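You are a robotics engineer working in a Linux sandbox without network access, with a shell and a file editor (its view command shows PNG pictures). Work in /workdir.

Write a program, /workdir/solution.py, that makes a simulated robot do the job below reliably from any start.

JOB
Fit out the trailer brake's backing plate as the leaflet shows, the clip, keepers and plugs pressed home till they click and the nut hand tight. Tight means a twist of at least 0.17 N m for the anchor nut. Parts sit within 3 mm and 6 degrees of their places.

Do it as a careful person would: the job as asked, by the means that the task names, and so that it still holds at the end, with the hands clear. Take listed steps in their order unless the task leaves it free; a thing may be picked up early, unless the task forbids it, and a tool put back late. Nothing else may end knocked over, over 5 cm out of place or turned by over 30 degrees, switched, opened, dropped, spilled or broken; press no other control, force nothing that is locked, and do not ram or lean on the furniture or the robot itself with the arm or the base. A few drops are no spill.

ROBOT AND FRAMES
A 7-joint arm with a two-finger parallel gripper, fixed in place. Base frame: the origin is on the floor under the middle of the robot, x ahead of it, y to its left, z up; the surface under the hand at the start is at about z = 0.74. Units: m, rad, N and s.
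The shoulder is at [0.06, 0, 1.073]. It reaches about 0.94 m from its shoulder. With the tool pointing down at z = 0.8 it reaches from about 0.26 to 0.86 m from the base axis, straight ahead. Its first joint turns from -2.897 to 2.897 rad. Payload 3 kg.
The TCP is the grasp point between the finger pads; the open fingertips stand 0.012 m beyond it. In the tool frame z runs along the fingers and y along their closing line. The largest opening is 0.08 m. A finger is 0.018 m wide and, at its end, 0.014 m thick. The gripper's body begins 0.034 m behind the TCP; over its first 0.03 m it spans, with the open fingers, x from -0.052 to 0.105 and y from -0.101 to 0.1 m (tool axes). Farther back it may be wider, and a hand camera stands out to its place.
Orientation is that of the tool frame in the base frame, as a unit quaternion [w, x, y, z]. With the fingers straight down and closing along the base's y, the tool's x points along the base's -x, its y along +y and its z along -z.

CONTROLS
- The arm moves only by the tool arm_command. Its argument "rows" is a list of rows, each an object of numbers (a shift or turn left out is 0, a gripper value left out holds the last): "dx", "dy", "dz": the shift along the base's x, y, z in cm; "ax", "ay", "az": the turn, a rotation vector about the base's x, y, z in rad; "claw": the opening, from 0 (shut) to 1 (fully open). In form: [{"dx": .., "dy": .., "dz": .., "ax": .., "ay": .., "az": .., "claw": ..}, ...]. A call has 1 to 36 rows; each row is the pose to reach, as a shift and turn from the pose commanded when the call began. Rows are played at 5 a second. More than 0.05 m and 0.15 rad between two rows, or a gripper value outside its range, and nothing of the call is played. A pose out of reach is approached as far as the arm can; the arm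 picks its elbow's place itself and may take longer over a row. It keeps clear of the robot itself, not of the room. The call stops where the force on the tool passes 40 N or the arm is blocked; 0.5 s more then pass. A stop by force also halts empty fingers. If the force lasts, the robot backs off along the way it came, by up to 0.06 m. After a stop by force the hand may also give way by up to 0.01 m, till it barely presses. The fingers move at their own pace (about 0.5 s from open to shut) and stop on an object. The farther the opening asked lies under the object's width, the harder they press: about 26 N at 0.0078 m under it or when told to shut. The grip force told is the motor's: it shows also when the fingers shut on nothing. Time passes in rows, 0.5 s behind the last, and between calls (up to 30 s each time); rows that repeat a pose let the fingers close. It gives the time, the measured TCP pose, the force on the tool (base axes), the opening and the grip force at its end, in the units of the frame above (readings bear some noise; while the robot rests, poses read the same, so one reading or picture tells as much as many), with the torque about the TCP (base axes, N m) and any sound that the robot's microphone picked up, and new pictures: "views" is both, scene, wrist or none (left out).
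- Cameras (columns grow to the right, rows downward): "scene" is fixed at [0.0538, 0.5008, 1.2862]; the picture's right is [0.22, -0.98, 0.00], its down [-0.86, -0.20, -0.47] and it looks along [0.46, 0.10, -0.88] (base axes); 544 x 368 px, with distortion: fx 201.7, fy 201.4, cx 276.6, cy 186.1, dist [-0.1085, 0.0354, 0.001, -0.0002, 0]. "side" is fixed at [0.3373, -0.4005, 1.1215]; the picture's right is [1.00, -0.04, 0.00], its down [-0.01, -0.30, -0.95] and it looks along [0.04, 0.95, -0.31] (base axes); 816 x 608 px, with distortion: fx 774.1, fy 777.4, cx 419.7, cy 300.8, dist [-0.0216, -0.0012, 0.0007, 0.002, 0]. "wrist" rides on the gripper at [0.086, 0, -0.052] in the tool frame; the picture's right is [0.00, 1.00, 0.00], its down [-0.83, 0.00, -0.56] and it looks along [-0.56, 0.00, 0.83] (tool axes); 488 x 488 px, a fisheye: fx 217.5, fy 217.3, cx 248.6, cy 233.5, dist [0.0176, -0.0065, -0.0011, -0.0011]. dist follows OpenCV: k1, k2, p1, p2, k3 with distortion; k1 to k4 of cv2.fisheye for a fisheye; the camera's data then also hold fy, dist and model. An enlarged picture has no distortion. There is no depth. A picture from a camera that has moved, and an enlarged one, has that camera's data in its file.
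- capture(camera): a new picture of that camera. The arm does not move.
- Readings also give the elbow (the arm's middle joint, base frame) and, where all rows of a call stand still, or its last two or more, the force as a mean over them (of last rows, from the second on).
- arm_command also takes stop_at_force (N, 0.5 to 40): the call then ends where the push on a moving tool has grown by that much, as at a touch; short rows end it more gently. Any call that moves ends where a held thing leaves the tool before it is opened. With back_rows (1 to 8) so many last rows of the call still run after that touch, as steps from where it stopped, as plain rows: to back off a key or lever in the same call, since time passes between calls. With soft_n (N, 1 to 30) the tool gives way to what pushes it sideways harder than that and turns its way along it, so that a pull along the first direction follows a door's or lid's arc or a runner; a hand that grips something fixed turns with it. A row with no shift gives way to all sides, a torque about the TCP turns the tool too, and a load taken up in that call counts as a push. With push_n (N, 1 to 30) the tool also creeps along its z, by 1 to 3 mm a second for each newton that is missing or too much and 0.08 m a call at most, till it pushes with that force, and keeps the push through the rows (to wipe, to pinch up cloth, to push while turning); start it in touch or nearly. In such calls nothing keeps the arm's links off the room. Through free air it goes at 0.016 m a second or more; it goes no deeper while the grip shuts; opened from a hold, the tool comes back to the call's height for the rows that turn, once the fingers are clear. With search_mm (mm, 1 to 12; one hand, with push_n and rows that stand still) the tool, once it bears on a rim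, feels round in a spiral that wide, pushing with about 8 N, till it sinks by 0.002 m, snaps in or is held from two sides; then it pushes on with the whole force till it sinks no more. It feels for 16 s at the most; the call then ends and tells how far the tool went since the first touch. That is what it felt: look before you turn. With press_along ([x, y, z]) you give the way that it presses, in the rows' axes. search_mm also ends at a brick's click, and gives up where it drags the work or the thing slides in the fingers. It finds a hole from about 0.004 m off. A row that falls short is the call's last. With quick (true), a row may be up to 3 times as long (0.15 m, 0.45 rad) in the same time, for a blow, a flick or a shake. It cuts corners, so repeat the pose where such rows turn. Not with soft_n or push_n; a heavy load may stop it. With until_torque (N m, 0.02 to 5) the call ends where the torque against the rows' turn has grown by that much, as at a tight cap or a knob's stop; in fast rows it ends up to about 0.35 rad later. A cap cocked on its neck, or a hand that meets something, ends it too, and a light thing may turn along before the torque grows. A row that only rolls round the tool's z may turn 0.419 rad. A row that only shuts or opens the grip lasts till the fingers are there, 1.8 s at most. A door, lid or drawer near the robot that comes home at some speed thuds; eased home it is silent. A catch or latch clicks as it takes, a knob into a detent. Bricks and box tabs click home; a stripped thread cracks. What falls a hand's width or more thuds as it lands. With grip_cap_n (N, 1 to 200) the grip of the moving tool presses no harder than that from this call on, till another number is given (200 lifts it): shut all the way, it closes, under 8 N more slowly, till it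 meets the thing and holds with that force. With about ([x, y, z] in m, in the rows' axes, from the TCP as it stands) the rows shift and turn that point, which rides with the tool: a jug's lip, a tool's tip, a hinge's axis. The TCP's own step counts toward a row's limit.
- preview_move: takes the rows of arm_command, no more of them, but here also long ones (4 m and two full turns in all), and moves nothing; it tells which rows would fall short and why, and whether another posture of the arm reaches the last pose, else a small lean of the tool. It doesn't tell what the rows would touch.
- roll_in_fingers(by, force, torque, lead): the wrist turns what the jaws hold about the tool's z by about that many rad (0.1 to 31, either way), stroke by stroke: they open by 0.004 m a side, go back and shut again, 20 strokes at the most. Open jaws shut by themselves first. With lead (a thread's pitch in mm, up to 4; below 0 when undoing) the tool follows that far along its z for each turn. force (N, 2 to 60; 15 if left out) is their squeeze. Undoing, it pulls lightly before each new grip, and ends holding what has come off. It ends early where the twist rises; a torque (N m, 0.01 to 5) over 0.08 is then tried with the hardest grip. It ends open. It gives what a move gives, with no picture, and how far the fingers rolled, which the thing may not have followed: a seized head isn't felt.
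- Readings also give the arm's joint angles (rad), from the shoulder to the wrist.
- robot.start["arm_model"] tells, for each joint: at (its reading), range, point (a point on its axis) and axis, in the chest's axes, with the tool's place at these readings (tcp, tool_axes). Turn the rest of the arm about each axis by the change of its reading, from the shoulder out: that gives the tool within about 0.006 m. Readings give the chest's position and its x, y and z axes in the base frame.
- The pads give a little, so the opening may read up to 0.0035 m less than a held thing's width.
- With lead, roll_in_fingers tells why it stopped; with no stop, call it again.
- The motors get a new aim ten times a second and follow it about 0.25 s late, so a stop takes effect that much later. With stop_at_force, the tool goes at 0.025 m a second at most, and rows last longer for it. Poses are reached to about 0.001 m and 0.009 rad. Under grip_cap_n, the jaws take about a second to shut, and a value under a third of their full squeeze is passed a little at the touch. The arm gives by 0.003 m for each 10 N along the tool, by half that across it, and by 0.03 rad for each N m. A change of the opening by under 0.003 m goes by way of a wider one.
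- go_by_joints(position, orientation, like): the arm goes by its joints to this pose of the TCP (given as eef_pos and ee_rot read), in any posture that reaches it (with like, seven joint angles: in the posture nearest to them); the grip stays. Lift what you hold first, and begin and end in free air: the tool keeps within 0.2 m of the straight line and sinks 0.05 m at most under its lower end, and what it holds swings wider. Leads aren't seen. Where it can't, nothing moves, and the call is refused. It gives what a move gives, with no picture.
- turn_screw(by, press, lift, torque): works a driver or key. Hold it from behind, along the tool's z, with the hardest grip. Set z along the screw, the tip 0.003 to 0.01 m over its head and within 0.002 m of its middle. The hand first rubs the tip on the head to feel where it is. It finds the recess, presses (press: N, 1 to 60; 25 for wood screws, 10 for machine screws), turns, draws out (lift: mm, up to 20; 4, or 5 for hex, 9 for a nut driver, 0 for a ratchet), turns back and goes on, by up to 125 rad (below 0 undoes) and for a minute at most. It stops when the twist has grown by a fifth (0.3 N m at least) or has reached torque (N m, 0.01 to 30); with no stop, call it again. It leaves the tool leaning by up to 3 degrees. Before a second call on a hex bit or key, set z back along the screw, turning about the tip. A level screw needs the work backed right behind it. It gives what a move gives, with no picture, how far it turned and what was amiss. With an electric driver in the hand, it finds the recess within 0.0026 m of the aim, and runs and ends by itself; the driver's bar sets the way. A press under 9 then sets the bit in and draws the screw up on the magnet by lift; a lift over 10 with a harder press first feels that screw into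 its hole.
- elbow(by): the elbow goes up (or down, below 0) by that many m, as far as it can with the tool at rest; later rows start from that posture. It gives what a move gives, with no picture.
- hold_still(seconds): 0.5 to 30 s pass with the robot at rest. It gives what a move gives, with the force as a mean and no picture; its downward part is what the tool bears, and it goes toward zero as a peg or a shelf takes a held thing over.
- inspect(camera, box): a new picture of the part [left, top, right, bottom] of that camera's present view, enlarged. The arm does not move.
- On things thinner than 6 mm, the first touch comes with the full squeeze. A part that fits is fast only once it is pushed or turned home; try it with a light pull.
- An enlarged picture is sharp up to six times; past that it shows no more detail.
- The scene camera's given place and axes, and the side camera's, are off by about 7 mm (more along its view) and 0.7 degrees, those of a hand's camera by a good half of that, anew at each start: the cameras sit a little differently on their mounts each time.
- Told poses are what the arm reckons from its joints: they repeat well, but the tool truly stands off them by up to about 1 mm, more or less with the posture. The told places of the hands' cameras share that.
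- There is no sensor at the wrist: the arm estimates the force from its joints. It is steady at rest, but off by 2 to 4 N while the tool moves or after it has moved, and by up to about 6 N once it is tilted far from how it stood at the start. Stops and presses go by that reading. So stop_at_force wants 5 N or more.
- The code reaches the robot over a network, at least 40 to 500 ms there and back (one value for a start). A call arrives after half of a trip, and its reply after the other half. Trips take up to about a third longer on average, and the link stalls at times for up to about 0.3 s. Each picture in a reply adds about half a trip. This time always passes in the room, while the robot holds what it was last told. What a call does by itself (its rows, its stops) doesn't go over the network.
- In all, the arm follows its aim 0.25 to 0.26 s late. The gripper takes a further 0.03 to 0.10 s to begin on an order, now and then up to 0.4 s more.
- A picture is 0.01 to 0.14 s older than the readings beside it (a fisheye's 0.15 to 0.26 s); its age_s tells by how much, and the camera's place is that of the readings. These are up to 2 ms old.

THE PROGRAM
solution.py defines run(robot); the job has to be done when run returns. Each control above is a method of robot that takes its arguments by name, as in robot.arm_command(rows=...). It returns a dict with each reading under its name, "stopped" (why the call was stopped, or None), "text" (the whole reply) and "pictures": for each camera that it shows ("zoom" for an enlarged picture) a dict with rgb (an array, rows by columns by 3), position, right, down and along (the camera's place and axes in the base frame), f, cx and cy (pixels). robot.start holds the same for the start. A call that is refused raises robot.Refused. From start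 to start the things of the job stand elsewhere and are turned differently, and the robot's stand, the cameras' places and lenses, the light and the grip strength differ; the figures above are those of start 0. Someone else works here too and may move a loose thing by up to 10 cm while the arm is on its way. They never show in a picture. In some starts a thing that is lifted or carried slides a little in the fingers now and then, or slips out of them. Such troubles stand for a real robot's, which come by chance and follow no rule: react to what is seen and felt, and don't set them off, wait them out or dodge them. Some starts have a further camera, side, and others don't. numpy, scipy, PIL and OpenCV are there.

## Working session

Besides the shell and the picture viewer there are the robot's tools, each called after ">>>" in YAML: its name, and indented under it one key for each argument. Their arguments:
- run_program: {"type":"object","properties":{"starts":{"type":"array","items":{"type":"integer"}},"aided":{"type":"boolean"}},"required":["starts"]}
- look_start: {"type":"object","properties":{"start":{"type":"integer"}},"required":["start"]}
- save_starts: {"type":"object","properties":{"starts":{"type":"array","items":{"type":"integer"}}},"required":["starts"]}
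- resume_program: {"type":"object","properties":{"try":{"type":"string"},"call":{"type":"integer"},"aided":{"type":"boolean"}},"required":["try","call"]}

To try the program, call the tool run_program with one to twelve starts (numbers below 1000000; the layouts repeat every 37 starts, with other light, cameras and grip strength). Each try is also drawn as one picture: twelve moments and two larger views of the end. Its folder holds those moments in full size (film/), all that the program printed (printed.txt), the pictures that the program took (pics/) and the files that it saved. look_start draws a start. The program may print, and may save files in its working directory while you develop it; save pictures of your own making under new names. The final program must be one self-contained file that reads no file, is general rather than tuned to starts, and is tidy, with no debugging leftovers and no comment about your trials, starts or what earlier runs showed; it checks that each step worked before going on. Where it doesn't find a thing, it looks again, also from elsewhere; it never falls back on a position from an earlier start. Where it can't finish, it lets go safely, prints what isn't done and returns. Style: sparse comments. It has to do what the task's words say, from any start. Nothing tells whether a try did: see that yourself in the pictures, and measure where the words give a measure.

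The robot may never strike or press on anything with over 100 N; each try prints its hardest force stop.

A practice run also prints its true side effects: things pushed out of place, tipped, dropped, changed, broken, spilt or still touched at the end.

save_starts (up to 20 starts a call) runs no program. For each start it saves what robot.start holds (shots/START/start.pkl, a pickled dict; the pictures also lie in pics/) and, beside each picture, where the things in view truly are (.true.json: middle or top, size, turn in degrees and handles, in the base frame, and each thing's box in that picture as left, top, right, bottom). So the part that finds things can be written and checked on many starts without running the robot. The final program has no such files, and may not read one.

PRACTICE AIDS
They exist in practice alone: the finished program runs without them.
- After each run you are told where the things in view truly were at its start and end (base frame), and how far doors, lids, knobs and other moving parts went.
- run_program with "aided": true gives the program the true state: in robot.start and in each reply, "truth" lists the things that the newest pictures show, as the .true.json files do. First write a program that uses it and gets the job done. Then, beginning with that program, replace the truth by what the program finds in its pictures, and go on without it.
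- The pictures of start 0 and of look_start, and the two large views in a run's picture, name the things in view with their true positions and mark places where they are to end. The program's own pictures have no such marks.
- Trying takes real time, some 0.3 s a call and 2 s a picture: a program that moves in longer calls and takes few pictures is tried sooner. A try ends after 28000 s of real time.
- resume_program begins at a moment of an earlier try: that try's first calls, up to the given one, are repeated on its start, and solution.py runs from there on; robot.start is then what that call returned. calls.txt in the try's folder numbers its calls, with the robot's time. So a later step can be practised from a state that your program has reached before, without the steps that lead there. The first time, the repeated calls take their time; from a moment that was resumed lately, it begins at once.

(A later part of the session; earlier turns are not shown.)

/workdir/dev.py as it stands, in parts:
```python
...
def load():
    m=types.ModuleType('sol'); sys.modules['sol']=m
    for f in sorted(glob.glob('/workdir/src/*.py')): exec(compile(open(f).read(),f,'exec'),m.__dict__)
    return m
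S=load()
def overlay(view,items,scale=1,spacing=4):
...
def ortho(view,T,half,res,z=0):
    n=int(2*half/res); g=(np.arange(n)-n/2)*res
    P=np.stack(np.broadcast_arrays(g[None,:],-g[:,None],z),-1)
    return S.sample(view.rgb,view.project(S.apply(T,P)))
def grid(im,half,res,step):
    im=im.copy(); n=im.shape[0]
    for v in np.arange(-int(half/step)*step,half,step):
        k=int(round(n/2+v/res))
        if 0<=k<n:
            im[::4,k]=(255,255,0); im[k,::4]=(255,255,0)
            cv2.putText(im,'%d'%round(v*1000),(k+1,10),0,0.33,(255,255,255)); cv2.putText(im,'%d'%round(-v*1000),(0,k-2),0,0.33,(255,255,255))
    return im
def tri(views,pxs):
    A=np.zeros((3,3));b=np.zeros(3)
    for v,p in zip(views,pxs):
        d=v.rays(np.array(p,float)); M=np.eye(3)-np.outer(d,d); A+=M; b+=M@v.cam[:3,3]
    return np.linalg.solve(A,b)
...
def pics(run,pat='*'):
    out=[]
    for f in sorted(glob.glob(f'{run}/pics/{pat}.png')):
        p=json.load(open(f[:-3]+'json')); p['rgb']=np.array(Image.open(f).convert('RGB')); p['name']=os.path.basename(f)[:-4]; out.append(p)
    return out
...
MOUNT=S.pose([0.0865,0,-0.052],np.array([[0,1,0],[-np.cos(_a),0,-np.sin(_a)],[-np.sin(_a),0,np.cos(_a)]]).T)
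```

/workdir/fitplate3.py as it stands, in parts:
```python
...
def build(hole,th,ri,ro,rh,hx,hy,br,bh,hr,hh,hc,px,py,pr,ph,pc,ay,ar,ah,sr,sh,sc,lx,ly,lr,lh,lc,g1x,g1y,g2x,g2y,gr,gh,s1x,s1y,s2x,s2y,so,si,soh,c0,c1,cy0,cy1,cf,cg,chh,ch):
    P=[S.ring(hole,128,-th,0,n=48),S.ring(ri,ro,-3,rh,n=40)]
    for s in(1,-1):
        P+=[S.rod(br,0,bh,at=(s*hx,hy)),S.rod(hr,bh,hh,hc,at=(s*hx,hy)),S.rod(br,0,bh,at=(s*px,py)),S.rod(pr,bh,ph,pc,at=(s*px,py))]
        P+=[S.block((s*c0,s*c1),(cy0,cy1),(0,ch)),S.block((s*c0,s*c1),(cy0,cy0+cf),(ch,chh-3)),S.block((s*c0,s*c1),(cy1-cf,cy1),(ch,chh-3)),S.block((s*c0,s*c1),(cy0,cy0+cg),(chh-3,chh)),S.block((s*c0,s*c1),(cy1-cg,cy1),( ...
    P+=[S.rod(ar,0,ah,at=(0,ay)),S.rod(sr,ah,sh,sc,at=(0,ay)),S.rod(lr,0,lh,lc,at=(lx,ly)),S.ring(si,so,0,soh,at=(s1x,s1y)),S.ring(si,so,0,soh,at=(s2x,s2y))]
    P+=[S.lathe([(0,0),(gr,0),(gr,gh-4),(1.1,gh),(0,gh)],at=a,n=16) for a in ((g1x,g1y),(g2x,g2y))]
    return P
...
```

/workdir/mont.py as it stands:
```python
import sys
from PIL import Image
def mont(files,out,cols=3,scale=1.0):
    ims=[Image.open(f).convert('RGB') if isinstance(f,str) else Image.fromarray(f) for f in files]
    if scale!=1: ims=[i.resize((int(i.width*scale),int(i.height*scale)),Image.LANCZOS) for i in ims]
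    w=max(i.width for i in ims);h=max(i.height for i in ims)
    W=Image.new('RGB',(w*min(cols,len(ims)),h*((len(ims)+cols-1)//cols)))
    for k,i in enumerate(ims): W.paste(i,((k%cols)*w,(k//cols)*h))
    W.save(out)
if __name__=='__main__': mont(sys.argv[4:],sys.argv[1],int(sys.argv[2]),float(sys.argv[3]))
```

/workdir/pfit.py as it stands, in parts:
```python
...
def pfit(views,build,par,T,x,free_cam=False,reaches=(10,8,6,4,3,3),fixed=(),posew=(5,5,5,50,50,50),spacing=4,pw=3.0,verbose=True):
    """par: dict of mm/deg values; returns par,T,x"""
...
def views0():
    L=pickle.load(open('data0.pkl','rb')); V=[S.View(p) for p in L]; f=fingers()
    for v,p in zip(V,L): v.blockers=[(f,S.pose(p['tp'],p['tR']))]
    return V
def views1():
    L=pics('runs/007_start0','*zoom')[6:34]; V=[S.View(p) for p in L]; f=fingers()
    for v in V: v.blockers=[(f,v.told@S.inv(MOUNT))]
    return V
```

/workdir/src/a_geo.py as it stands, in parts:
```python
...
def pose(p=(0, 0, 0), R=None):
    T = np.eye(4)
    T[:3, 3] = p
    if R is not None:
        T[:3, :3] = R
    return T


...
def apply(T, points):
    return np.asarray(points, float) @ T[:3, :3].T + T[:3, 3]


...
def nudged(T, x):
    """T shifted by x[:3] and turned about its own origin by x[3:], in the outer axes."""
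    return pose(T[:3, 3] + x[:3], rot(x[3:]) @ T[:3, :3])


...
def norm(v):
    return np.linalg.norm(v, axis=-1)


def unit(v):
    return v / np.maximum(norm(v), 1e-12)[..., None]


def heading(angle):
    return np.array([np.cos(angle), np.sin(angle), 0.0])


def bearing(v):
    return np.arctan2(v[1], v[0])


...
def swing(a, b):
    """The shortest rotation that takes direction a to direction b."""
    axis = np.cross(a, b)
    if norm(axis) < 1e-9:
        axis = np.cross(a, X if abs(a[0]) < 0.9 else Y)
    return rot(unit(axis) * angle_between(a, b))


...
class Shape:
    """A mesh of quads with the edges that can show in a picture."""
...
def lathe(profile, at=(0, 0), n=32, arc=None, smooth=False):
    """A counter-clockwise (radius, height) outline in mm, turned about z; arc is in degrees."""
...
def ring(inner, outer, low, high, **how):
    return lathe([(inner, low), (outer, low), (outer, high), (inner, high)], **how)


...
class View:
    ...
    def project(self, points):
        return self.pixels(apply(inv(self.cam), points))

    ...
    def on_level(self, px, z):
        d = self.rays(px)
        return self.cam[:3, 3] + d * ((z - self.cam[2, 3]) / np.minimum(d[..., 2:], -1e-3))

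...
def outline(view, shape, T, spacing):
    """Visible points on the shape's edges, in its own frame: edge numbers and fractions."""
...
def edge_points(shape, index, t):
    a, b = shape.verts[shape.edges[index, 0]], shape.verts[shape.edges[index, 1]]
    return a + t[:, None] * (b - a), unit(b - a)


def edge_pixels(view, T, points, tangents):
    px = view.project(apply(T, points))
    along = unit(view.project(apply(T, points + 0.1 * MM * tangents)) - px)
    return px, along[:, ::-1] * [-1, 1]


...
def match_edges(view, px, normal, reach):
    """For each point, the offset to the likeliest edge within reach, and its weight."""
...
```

```bash
cd /workdir
python3 - <<'E'
import json,glob,numpy as np
U=np.array([1,-1])/2**.5;V=np.array([1,1])/2**.5
uv=[]
for s in range(25):
    seen={}
    for f in glob.glob(f'/workdir/shots/{s}/pics/*.true.json'):
        for t in json.load(open(f))['things']: seen[(t['name'],tuple(t['centre']))]=t
    w=[t for t in seen.values() if 'washer' in t['name']][0]
    c=np.array(w['centre'][:2])-[0.354,0.276]+[0.3202,0.4847]
    out=[]
    for t in seen.values():
        p=np.array(t['centre'][:2]); r=np.hypot(*(p-[.06,0])); uv.append(((p-c)@U,(p-c)@V))
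        n=t['name'].split(); n=n[0][:3]+n[-1][:4]
        if r>0.785 or t['tilt']>20: out.append('%s r%.3f t%d'%(n,r,t['tilt']) if r>0.785 else '%s t%d'%(n,t['tilt']))
    print(s,np.round(c,3),len(seen),'; '.join(out))
uv=np.array(uv);print(uv.min(0),uv.max(0))
E
```

```text
0 [0.32  0.485] 16 whiclip t180; rubplug t90; golkeep r0.788 t0; rubplug t90
1 [0.602 0.343] 16 shospri r0.789 t0; greshoe r0.855 t0; sprseat r0.800 t0; sprseat r0.819 t0; golkeep t180
2 [0.567 0.308] 16 staadju r0.857 t22
3 [0.496 0.308] 16 rubplug t180
4 [0.532 0.202] 16 shospri t30; golkeep r0.793 t0; rubplug t90
5 [0.602 0.131] 16 rubplug r0.848 t0
6 [0.39  0.485] 16 whiclip r0.806 t0
7 [0.461 0.485] 16 rubplug t90; rubplug t180
8 [0.532 0.343] 16 greshoe r0.796 t0; redspri r0.831 t90; whiclip t37; golkeep t40
9 [0.39  0.343] 16 rubplug t90
10 [0.567 0.308] 16 greshoe r0.809 t0; redspri r0.825 t0; golkeep t180
11 [0.567 0.308] 16 shospri t36; redspri r0.823 t0; rubplug r0.788 t0; rubplug t90
12 [0.567 0.379] 16 shospri t30; greshoe r0.852 t0; sprseat r0.799 t0; rubplug t90
13 [0.602 0.343] 16 greshoe r0.907 t5; sprseat r0.800 t0; redspri r0.840 t0; sprseat r0.819 t0
14 [0.496 0.308] 16 redspri r0.798 t0; rubplug r0.785 t0
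15 [0.461 0.485] 16 redspri r0.803 t0; golkeep r0.802 t26
16 [0.39  0.414] 16 rubplug t90
17 [0.567 0.379] 16 greshoe r0.855 t5; sprseat r0.799 t0; redspri t90; golkeep t28
18 [0.602 0.202] 16 shospri t28; golkeep r0.887 t0
19 [0.567 0.167] 16 shospri t90; redspri r0.788 t0; golkeep t27; rubplug r0.833 t0; golkeep r0.801 t0
20 [0.461 0.414] 16 redspri r0.849 t0; rubplug t90
21 [0.39  0.485] 16 broshoe r0.806 t6; redspri t90
22 [0.461 0.414] 16 rubplug t90; rubplug t90
23 [0.567 0.379] 16 staadju r0.883 t162; sprseat r0.799 t0
24 [0.567 0.167] 16 greshoe r0.809 t0; staadju t25; redspri r0.867 t0; whiclip t36
[-0.42037498 -0.21276843] [0.48967145 0.25604337]
```

```bash
cd /workdir; rm -f tmp/*.png; python3 - <<'E'
from pfit import *
V=views0(); V1=views1(); par,T,x=pickle.load(open('tmp/plate3.pkl','rb'))
for v in V+V1: v.cam=v.told@S.nudged(np.eye(4),x)
R=S.rot([0,0,-np.pi/4])
ims=[grid(ortho(V[27],S.pose([.223,.65,.765],R),.09,.0003),.09,.0003,.02),
 grid(ortho(V[66],S.pose([.548,.292,.771],R),.135,.00045),.135,.00045,.02),
 grid(ortho(V[33],S.pose([.113,.782,.771],S.rot([0,0,np.radians(50)])),.135,.00045),.135,.00045,.02)]
mont(ims,'tmp/m.png',3)
E
```

```text
(no output)
```

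View /workdir/tmp/m.png

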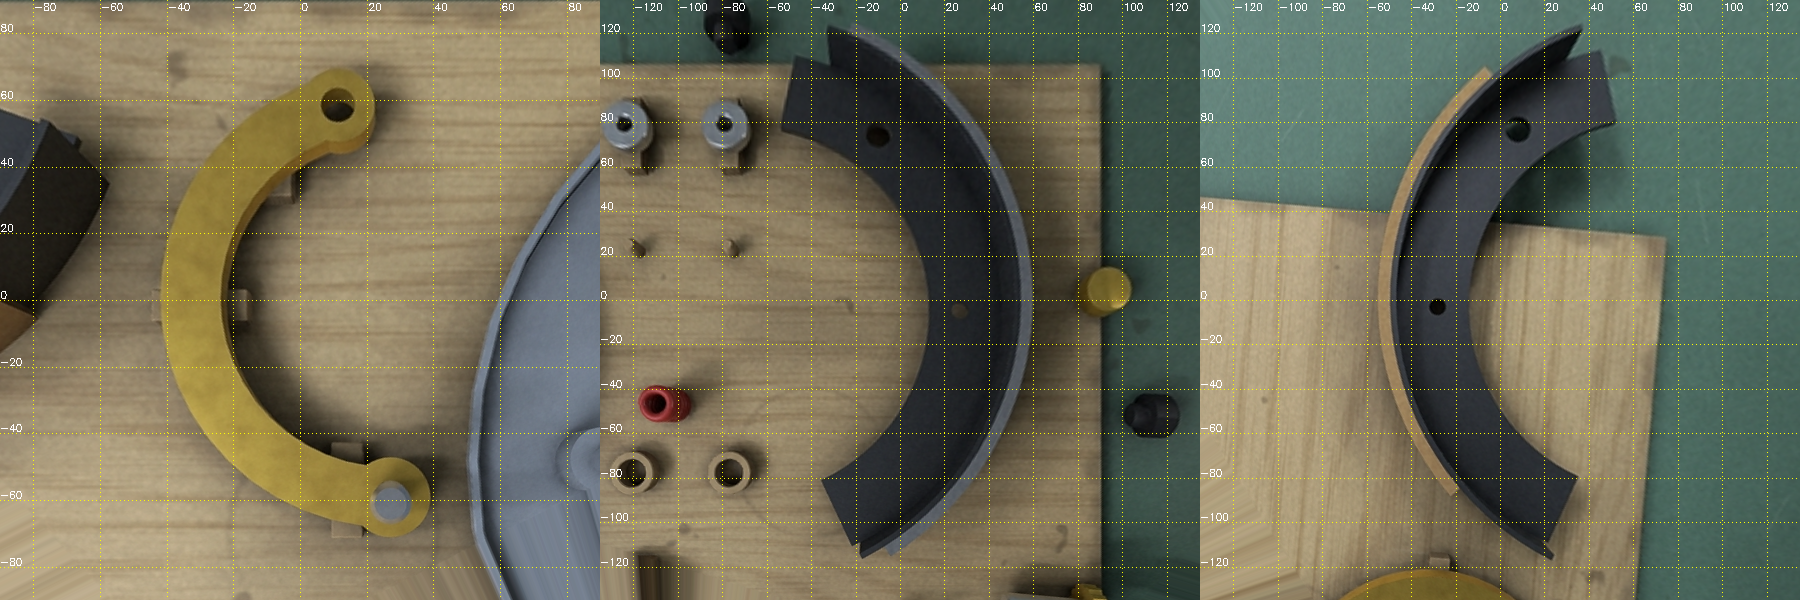

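```bash
cd /workdir; rm -f tmp/*.png; cat > fitbig.py <<'E'
from pfit import *
V=views0(); V1=views1(); _,TP,x=pickle.load(open('tmp/plate3.pkl','rb'))
R=S.rot([0,0,-np.pi/4])
def lever(ri,ro,th,e1,e2,hr,pr,ph):
    h=(-15.53,57.96)
    return [S.ring(ri,ro,0,th,arc=(105+7,270-7),n=24),S.ring(hr,e1,0,th,at=h),S.rod(e2,0,th,at=(0,-60)),S.rod(pr,th,ph,1.2,at=(0,-60))]
T=S.pose(np.array([.223,.65,.757])+R@[.027,0,0],R)
p,T,_=pfit(V[25:31],lever,dict(ri=51,ro=69,th=7,e1=11,e2=12,hr=5.2,pr=5.2,ph=51),T,x,reaches=(10,8,6,4,3,2,2),posew=(5,5,.5,5,5,50))
ims=[overlay(V[i],[(S.Shape(lever(**p)),T)],1,2) for i in (26,30)]
def mk(s):
    def shoe(wi,ri,ro,lo,w0,w1,h,wa,wb,ra,rb,la,lb,lz,h1,h2,hx,px,py):
        f=(lambda a,b:(a,b)) if s>0 else (lambda a,b:(180-b,180-a))
        return [S.ring(wi,ri,w0,w1,arc=f(wa,wb),n=28),S.ring(ri,ro,0,h,arc=f(ra,rb),n=28),S.ring(ro,lo,lz,h-lz,arc=f(la,lb),n=28),
          S.ring(h1,h1+.01,w0,w1+.01,at=(s*hx,0),n=16),S.ring(h2,h2+.01,w0,w1+.01,at=(s*px,py),n=16)]
    return shoe
base=dict(wi=85,ri=118,ro=121,lo=126,w0=18,w1=22,h=40,wa=-63,wb=77,ra=-64,rb=72,la=-60,lb=68,lz=0.5,h1=3.8,h2=5.6,hx=98.6,px=62,py=79.3)
T=S.pose(np.array([.548,.292,.749])+R@[-.0726,-.0045,0],R)
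p,T,_=pfit(V[64:70]+V1[21:28],mk(1),base,T,x,reaches=(12,10,8,6,4,3,2,2),posew=(5,5,.3,2,2,50),fixed=('hx',))
ims+=[overlay(V[i],[(S.Shape(mk(1)(**p)),T)],1,2) for i in (64,68)]
R=S.rot([0,0,np.radians(50)]); T=S.pose(np.array([.113,.782,.749])+R@[.071,-.003,0],R)
p.update(la=-43,lb=58)
p,T,_=pfit(V[31:37],mk(-1),p,T,x,reaches=(12,10,8,6,4,3,2,2),posew=(5,5,.3,2,2,50),fixed=('hx',))
ims+=[overlay(V[i],[(S.Shape(mk(-1)(**p)),T)],1,2) for i in (31,35)]
mont(ims,'tmp/m.png',3)
E
python3 fitbig.py
cat > fitsmall.py <<'E'
from pfit import *
V=views0(); _,TP,x=pickle.load(open('tmp/plate3.pkl','rb'))
ims=[]
def go(name,ids,build,par,p,R=None,w=(3,3,.3,2,2,1),**k):
    print(name); T=S.pose(p,R)
    _,T,_=pfit([V[i] for i in ids],lambda:build(**par),{},T,x,reaches=(24,16,10),posew=(3,3,w[2],w[3],w[4],w[5]),verbose=False)
    par,T,_=pfit([V[i] for i in ids],build,par,T,x,reaches=(8,6,5,4,3,3),posew=w,**k)
    ims.append(overlay(V[ids[0]],[(S.Shape(build(**par)),T)],1,2)[84:404,84:404])
def coil(ri,ro,h,c): return [S.lathe([(ri,c),(ri+.3*c,.3*c),(ri+c,0),(ro-c,0),(ro-.3*c,.3*c),(ro,c),(ro,h-c),(ro-.3*c,h-.3*c),(ro-c,h),(ri+c,h),(ri+.3*c,h-.3*c),(ri,h-c)],smooth=True)]
go('green',(37,38,39),coil,dict(ri=5.8,ro=11,h=12,c=2),[-.006,.66,.749])
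go('red',(46,47,48),coil,dict(ri=3.9,ro=8.5,h=22,c=2),[.301,.233,.74])
go('magnet',(40,41,42),lambda ri,r1,r2,r3,ro,h,c:[S.lathe([(ri,0),(ro,0),(ro,h-c),(r3,h),(r2,h),(r1,h),(ri,h)],n=48)],dict(ri=6,r1=11,r2=19,r3=23.5,ro=25,h=20,c=1),[.012,.583,.749])
go('clip',(43,44,45),lambda ri,ro,h,d:[S.lathe([(0,0),(ro,0),(ro,h),(ri,h),(ri,h-d),(0,h-d)])],dict(ri=5.6,ro=9,h=14,d=10),[.071,.443,.74])
go('washer',(49,50,51),lambda ri,ro,h:[S.ring(ri,ro,0,h,n=48)],dict(ri=7,ro=22,h=4),[.354,.276,.757])
go('seat',(70,71,72),lambda ri,ro,h:[S.ring(ri,ro,0,h)],dict(ri=3.8,ro=11,h=6),[.518,.443,.757])
go('keeper',(61,62,63),lambda ro,h,c:[S.rod(ro,0,h,c)],dict(ro=11,h=11,c=.7),[.626,.226,.749])
u=[V[i] for i in (58,59,60)]
ax=S.heading(np.radians(43)); 
for a in (43,133,-47,-137): pass
d=tri(u[:2],[(245,150),(335,160)])-tri(u[:2],[(245,330),(165,255)]); print(d)
ax=-S.unit(d*[1,1,0]); ax=S.heading(np.radians(43+90*np.round((np.degrees(S.bearing(ax))-43)/90)))
go('plug',(58,59,60),lambda ro,rs,hs,c,h,c2:[S.lathe([(0,-9.5),(rs-c2,-9.5),(rs,c2-9.5),(rs,hs-9.5),(ro,hs-9.5),(ro,h-c-9.5),(ro-c,h-9.5),(0,h-9.5)])],dict(ro=11,rs=6,hs=7,c=1.2,h=19,c2=.7),[.601,.167,.751],S.swing(S.Z,ax),w=(3,3,1,50,50,50))
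go('adj',(55,56,57),lambda r,l,rw,t,c:[S.lathe([(0,-l),(r-c,-l),(r,c-l),(r,-t),(rw,-t),(rw,t),(r,t),(r,l-c),(r-c,l),(0,l)])],dict(r=6.5,l=40,rw=13.5,t=3,c=.7),[.508,.125,.763],S.swing(S.Z,S.heading(np.radians(130))),w=(3,3,1,50,50,50))
u=[V[i] for i in (52,53)]; top=tri(u,[(233,233),(262,218)]); print(top)
ax=S.rot(np.radians(35)*S.heading(np.radians(-45)))@S.Z
go('nut',(52,53,54),lambda ri,rf,ro,h:[S.ring(ri,rf,-h/2,h/2),S.ring(rf,ro,1-h/2,h/2-1,n=6)],dict(ri=6.2,rf=10,ro=12,h=12),top-ax*.006,S.swing(S.Z,ax),w=(3,3,3,300,300,300))
mont(ims,'tmp/m2.png',5)
E
python3 fitsmall.py
```

```text
ri=50.80 ro=68.86 th=8.03 e1=10.93 e2=12.05 hr=5.09 pr=4.99 ph=51.13
T [0.2425 0.6315 0.7569] [ 2.000e-02  3.100e-01 -4.493e+01] x [-2.15  2.71  9.73  0.06  5.58 -1.95] res 0.28 3086
wi=84.89 ri=120.39 ro=120.34 lo=125.33 w0=17.91 w1=20.97 h=38.57 wa=-64.68 wb=78.08 ra=-63.03 rb=69.79 la=-58.02 lb=66.19 lz=-0.05 h1=3.72 h2=5.62 px=61.88 py=79.65
T [0.4941 0.3398 0.7492] [-2.000e-02 -1.800e-01 -4.505e+01] x [-2.15  2.71  9.73  0.06  5.58 -1.95] res 0.37 8699
wi=84.76 ri=120.13 ro=120.10 lo=125.14 w0=18.75 w1=21.83 h=39.41 wa=-64.94 wb=78.02 ra=-65.07 rb=70.41 la=-39.89 lb=56.12 lz=-0.06 h1=3.75 h2=5.67 px=61.94 py=79.45
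T [0.1596 0.8347 0.7491] [1.500e-01 4.000e-02 5.043e+01] x [-2.15  2.71  9.73  0.06  5.58 -1.95] res 0.27 4382
green
ri=5.83 ro=10.88 h=12.21 c=2.69
T [-0.0076  0.6601  0.7491] [ 0.01 -0.32 -0.  ] x [-2.15  2.71  9.73  0.06  5.58 -1.95] res 0.85 1510
red
ri=4.37 ro=8.44 h=21.09 c=1.54
T [0.2993 0.2329 0.7406] [ 0.14  0.26 -0.  ] x [-2.15  2.71  9.73  0.06  5.58 -1.95] res 0.66 639
magnet
ri=6.83 r1=11.05 r2=18.81 r3=22.97 ro=24.83 h=19.28 c=1.11
T [0.0104 0.583  0.75  ] [-0.29 -0.06  0.01] x [-2.15  2.71  9.73  0.06  5.58 -1.95] res 0.63 2728
clip
ri=5.84 ro=9.02 h=12.87 d=10.57
T [0.07   0.4424 0.7416] [ 0.19 -0.02  0.  ] x [-2.15  2.71  9.73  0.06  5.58 -1.95] res 0.35 1033
washer
ri=6.85 ro=21.96 h=3.01
T [0.3525 0.2759 0.7572] [ 0.04  0.03 -0.  ] x [-2.15  2.71  9.73  0.06  5.58 -1.95] res 0.31 1130
seat
ri=3.71 ro=10.96 h=5.11
T [0.517  0.4435 0.757 ] [ 0.02 -0.04 -0.  ] x [-2.15  2.71  9.73  0.06  5.58 -1.95] res 0.39 471
keeper
ro=10.92 h=10.52 c=0.54
T [0.6255 0.227  0.7483] [ 0.25 -0.27  0.  ] x [-2.15  2.71  9.73  0.06  5.58 -1.95] res 0.57 1242
[-0.01355717  0.01498581 -0.00451921]
plug
ro=10.95 rs=5.75 hs=7.06 c=2.01 h=19.05 c2=0.75
T [0.5996 0.1673 0.7506] [66.09 61.04  0.51] x [-2.15  2.71  9.73  0.06  5.58 -1.95] res 0.69 1189
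adj
r=7.00 l=39.77 rw=13.94 t=2.92 c=0.85
T [0.5075 0.1256 0.7626] [-75.67 -48.54  11.13] x [-2.15  2.71  9.73  0.06  5.58 -1.95] res 0.62 1074
[0.37714162 0.15548211 0.75645757]
nut
ri=5.48 rf=9.78 ro=11.10 h=12.53
T [0.3823 0.1578 0.7507] [ 37.44 -31.27 -10.96] x [-2.15  2.71  9.73  0.06  5.58 -1.95] res 0.95 908
```

```bash
cd /workdir; python3 mont.py tmp/m3.png 1 0.8 tmp/m.png
```

```text
(no output)
```

View /workdir/tmp/m.png

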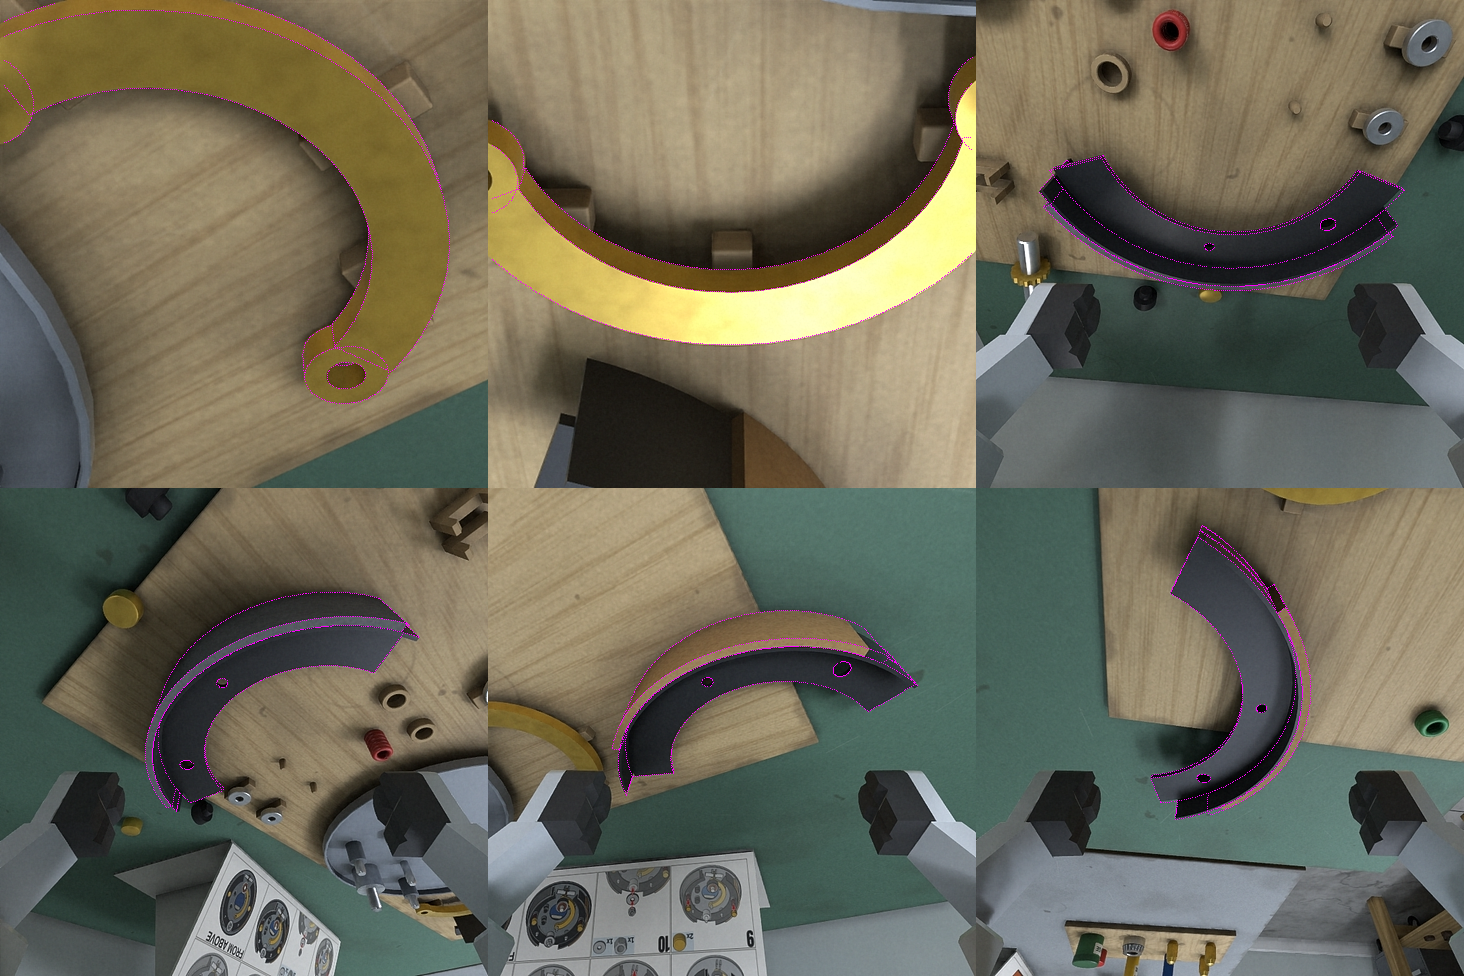

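View /workdir/tmp/m2.png

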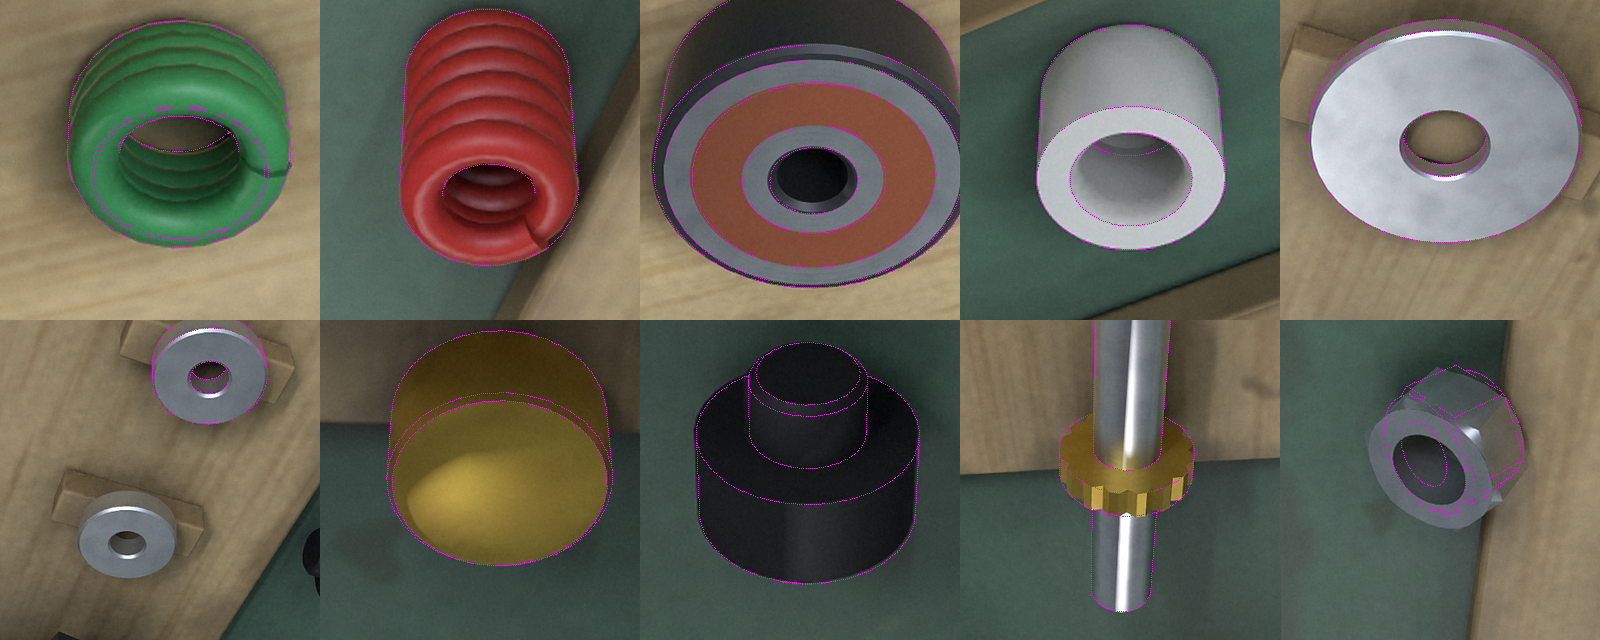

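```bash
cd /workdir; rm -f tmp/*.png
python3 - <<'E'
from pfit import *
V=views0(); V1=views1(); _,TP,x=pickle.load(open('tmp/plate3.pkl','rb'))
for v in V+V1: v.cam=v.told@S.nudged(np.eye(4),x)
u=[V[i] for i in (52,53,54)]; top=np.array([0.37714162,0.15548211,0.75645757])
ax=S.rot(np.radians(-35)*S.heading(np.radians(135)))@S.Z; print(ax)
b=lambda ri,rf,ro,h,c:[S.ring(ri,rf,-h/2,h/2),S.ring(rf,ro,c-h/2,h/2-c,n=6)]
par=dict(ri=6.4,rf=10.5,ro=12.4,h=12,c=1)
_,T,_=pfit(u,lambda:b(**par)[:1],{},S.pose(top-ax*.006,S.swing(S.Z,ax)),x,reaches=(16,12,8,5),posew=(3,3,3,300,300,300))
best=None
for a in range(0,60,4):
    Ta=T@S.pose(R=S.rot([0,0,np.radians(a)])); sh=S.Shape(b(**par)[1:]); sc=[]
    for v in u:
        i,t=S.outline(v,sh,Ta,3); p,tg=S.edge_points(sh,i,t); px,n=S.edge_pixels(v,Ta,p,tg); d,w=S.match_edges(v,px,n,3); sc+=list(w)
    if best is None or np.mean(sc)>best[0]: best=(np.mean(sc),Ta)
par,T,_=pfit(u,b,par,best[1],x,reaches=(6,5,4,3,3),posew=(3,3,3,300,300,300))
mont([overlay(v,[(S.Shape(b(**par)),T)],2,2)[288:688,288:688] for v in u],'tmp/m2.png',3)
P=S.pose([TP[0,3],TP[1,3],0.749],TP[:3,:3])
ims=[]
for (uu,vv),v in (((.2,-.04),V1[20]),((.25,.05),V1[23]),((.33,-.09),V1[25]),((-.2,0),V[27])):
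    Q=P@S.pose([uu,vv,0]); ims.append(grid(ortho(v,Q,.12,.0005),.12,.0005,.02))
    print(uu,vv,np.round(S.apply(S.inv(P),v.cam[:3,3]),3))
mont(ims,'tmp/m.png',4)
for n,v,px in (('TL',V[31],(328,254)),('TL',V[33],(228,382)),('TR',V[66],(192,420)),('TR',V[68],(42,213)),('BR',V[55],(8,240)),('BR',V[56],(55,12))):
    print(n,np.round(S.apply(S.inv(P),v.on_level(np.array(px,float),0.749))*1e3,1))
E
```

```text
[-0.40557979 -0.40557979  0.81915204]

T [0.379  0.158  0.7515] [ 30.11 -22.66   7.17] x [-2.15  2.71  9.73  0.06  5.58 -1.95] res 1.75 688
ri=6.73 rf=11.05 ro=12.51 h=11.32 c=0.84
T [0.3791 0.1583 0.7515] [ 30.76 -28.17  13.18] x [-2.15  2.71  9.73  0.06  5.58 -1.95] res 0.87 1042
0.2 -0.04 [ 0.034 -0.073  0.25 ]
0.25 0.05 [0.079 0.063 0.251]
0.33 -0.09 [ 0.188 -0.08   0.25 ]
-0.2 0 [-0.159 -0.003  0.225]
TL [-397.7  148.1   -0.8]
TL [-398.7  147.8   -0.8]
TR [398.4 145.3   0.5]
TR [399.5 145.7   0.5]
BR [ 398.4 -179.1    0.9]
BR [ 398.8 -178.8    0.9]
```

View /workdir/tmp/m.png

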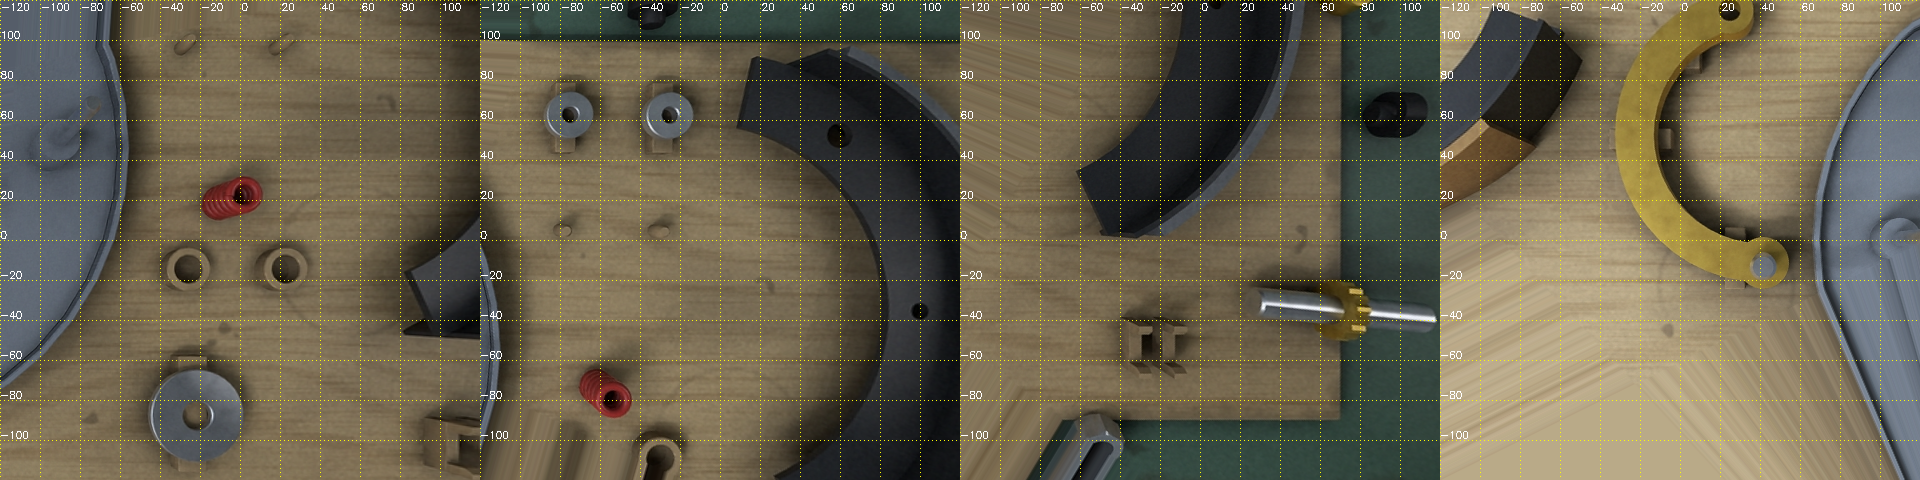

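View /workdir/tmp/m2.png

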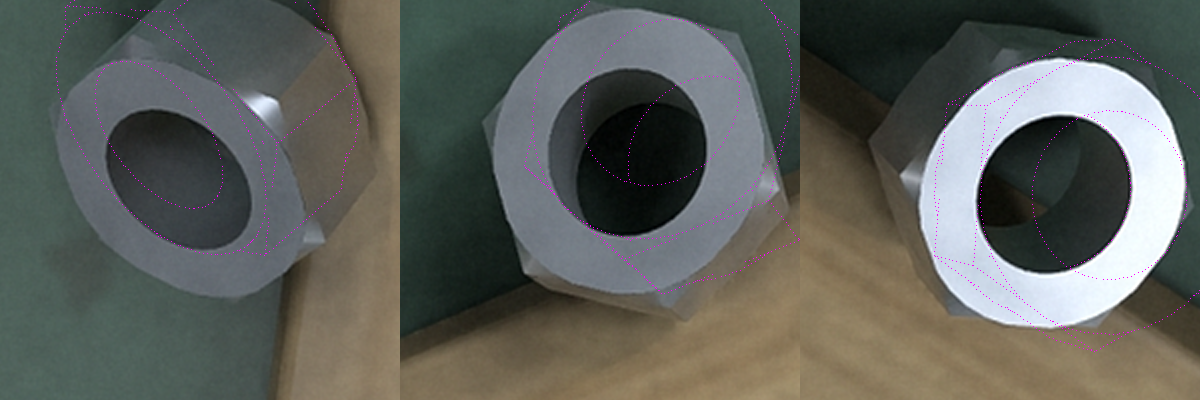

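```bash
cd /workdir; rm -f tmp/*.png; python3 - <<'E'
from pfit import *
V=views0(); _,TP,x=pickle.load(open('tmp/plate3.pkl','rb'))
for v in V: v.cam=v.told@S.nudged(np.eye(4),x)
u=[V[i] for i in (52,53,54)]; top=tri(u,[(233.3,233.8),(257.8,219.8),(270.8,240.3)]); print(top,[v.project(top) for v in u],[v.focal[0]/np.linalg.norm(v.cam[:3,3]-top)/1000 for v in u])
ax=S.rot(np.radians(-35)*S.heading(np.radians(135)))@S.Z
par,T,_=pfit(u,lambda ri,rf:[S.ring(ri,rf,-.01,0)],dict(ri=5.5,rf=9.5),S.pose(top,S.swing(S.Z,ax)),x,reaches=(10,8,5,4,3),posew=(3,3,3,300,300,300))
b=lambda ri,rf,ro,h,c:[S.ring(ri,rf,-h,0),S.ring(rf,ro,c-h,-c,n=6)]
par.update(ro=par['rf']*1.155,h=12,c=1)
best=None
for a in range(0,60,3):
    Ta=T@S.pose(R=S.rot([0,0,np.radians(a)])); sh=S.Shape(b(**par)[1:]); sc=[]
    for v in u:
        i,t=S.outline(v,sh,Ta,3); p,tg=S.edge_points(sh,i,t); px,n=S.edge_pixels(v,Ta,p,tg); d,w=S.match_edges(v,px,n,2); sc+=list(w)
    if best is None or np.mean(sc)>best[0]: best=(np.mean(sc),Ta)
par,T,_=pfit(u,b,par,best[1],x,reaches=(8,6,5,4,3,3),posew=(.1,.1,.1,5,5,100))
print(T[:3,2])
mont([overlay(v,[(S.Shape(b(**par)),T)],2,2)[258:718,258:718] for v in u],'tmp/m2.png',3,.8)
E
```

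```text
[0.3812151  0.15417443 0.75647273] [array([234.97663657, 233.97537441]), array([256.69523086, 218.83151164]), array([271.6060876 , 240.51621442])] [np.float64(6.293054597444962), np.float64(5.804932350360649), np.float64(6.260228084760591)]
ri=6.48 rf=11.20
T [0.3813 0.1542 0.7566] [ 20.32 -19.91   0.07] x [-2.15  2.71  9.73  0.06  5.58 -1.95] res 0.31 727
ri=6.49 rf=11.19 ro=12.71 h=12.06 c=0.99
T [0.3813 0.1542 0.7566] [ 12.62 -26.08  39.32] x [-2.15  2.71  9.73  0.06  5.58 -1.95] res 0.37 1085
[-0.33085589 -0.3414622   0.87973743]
```

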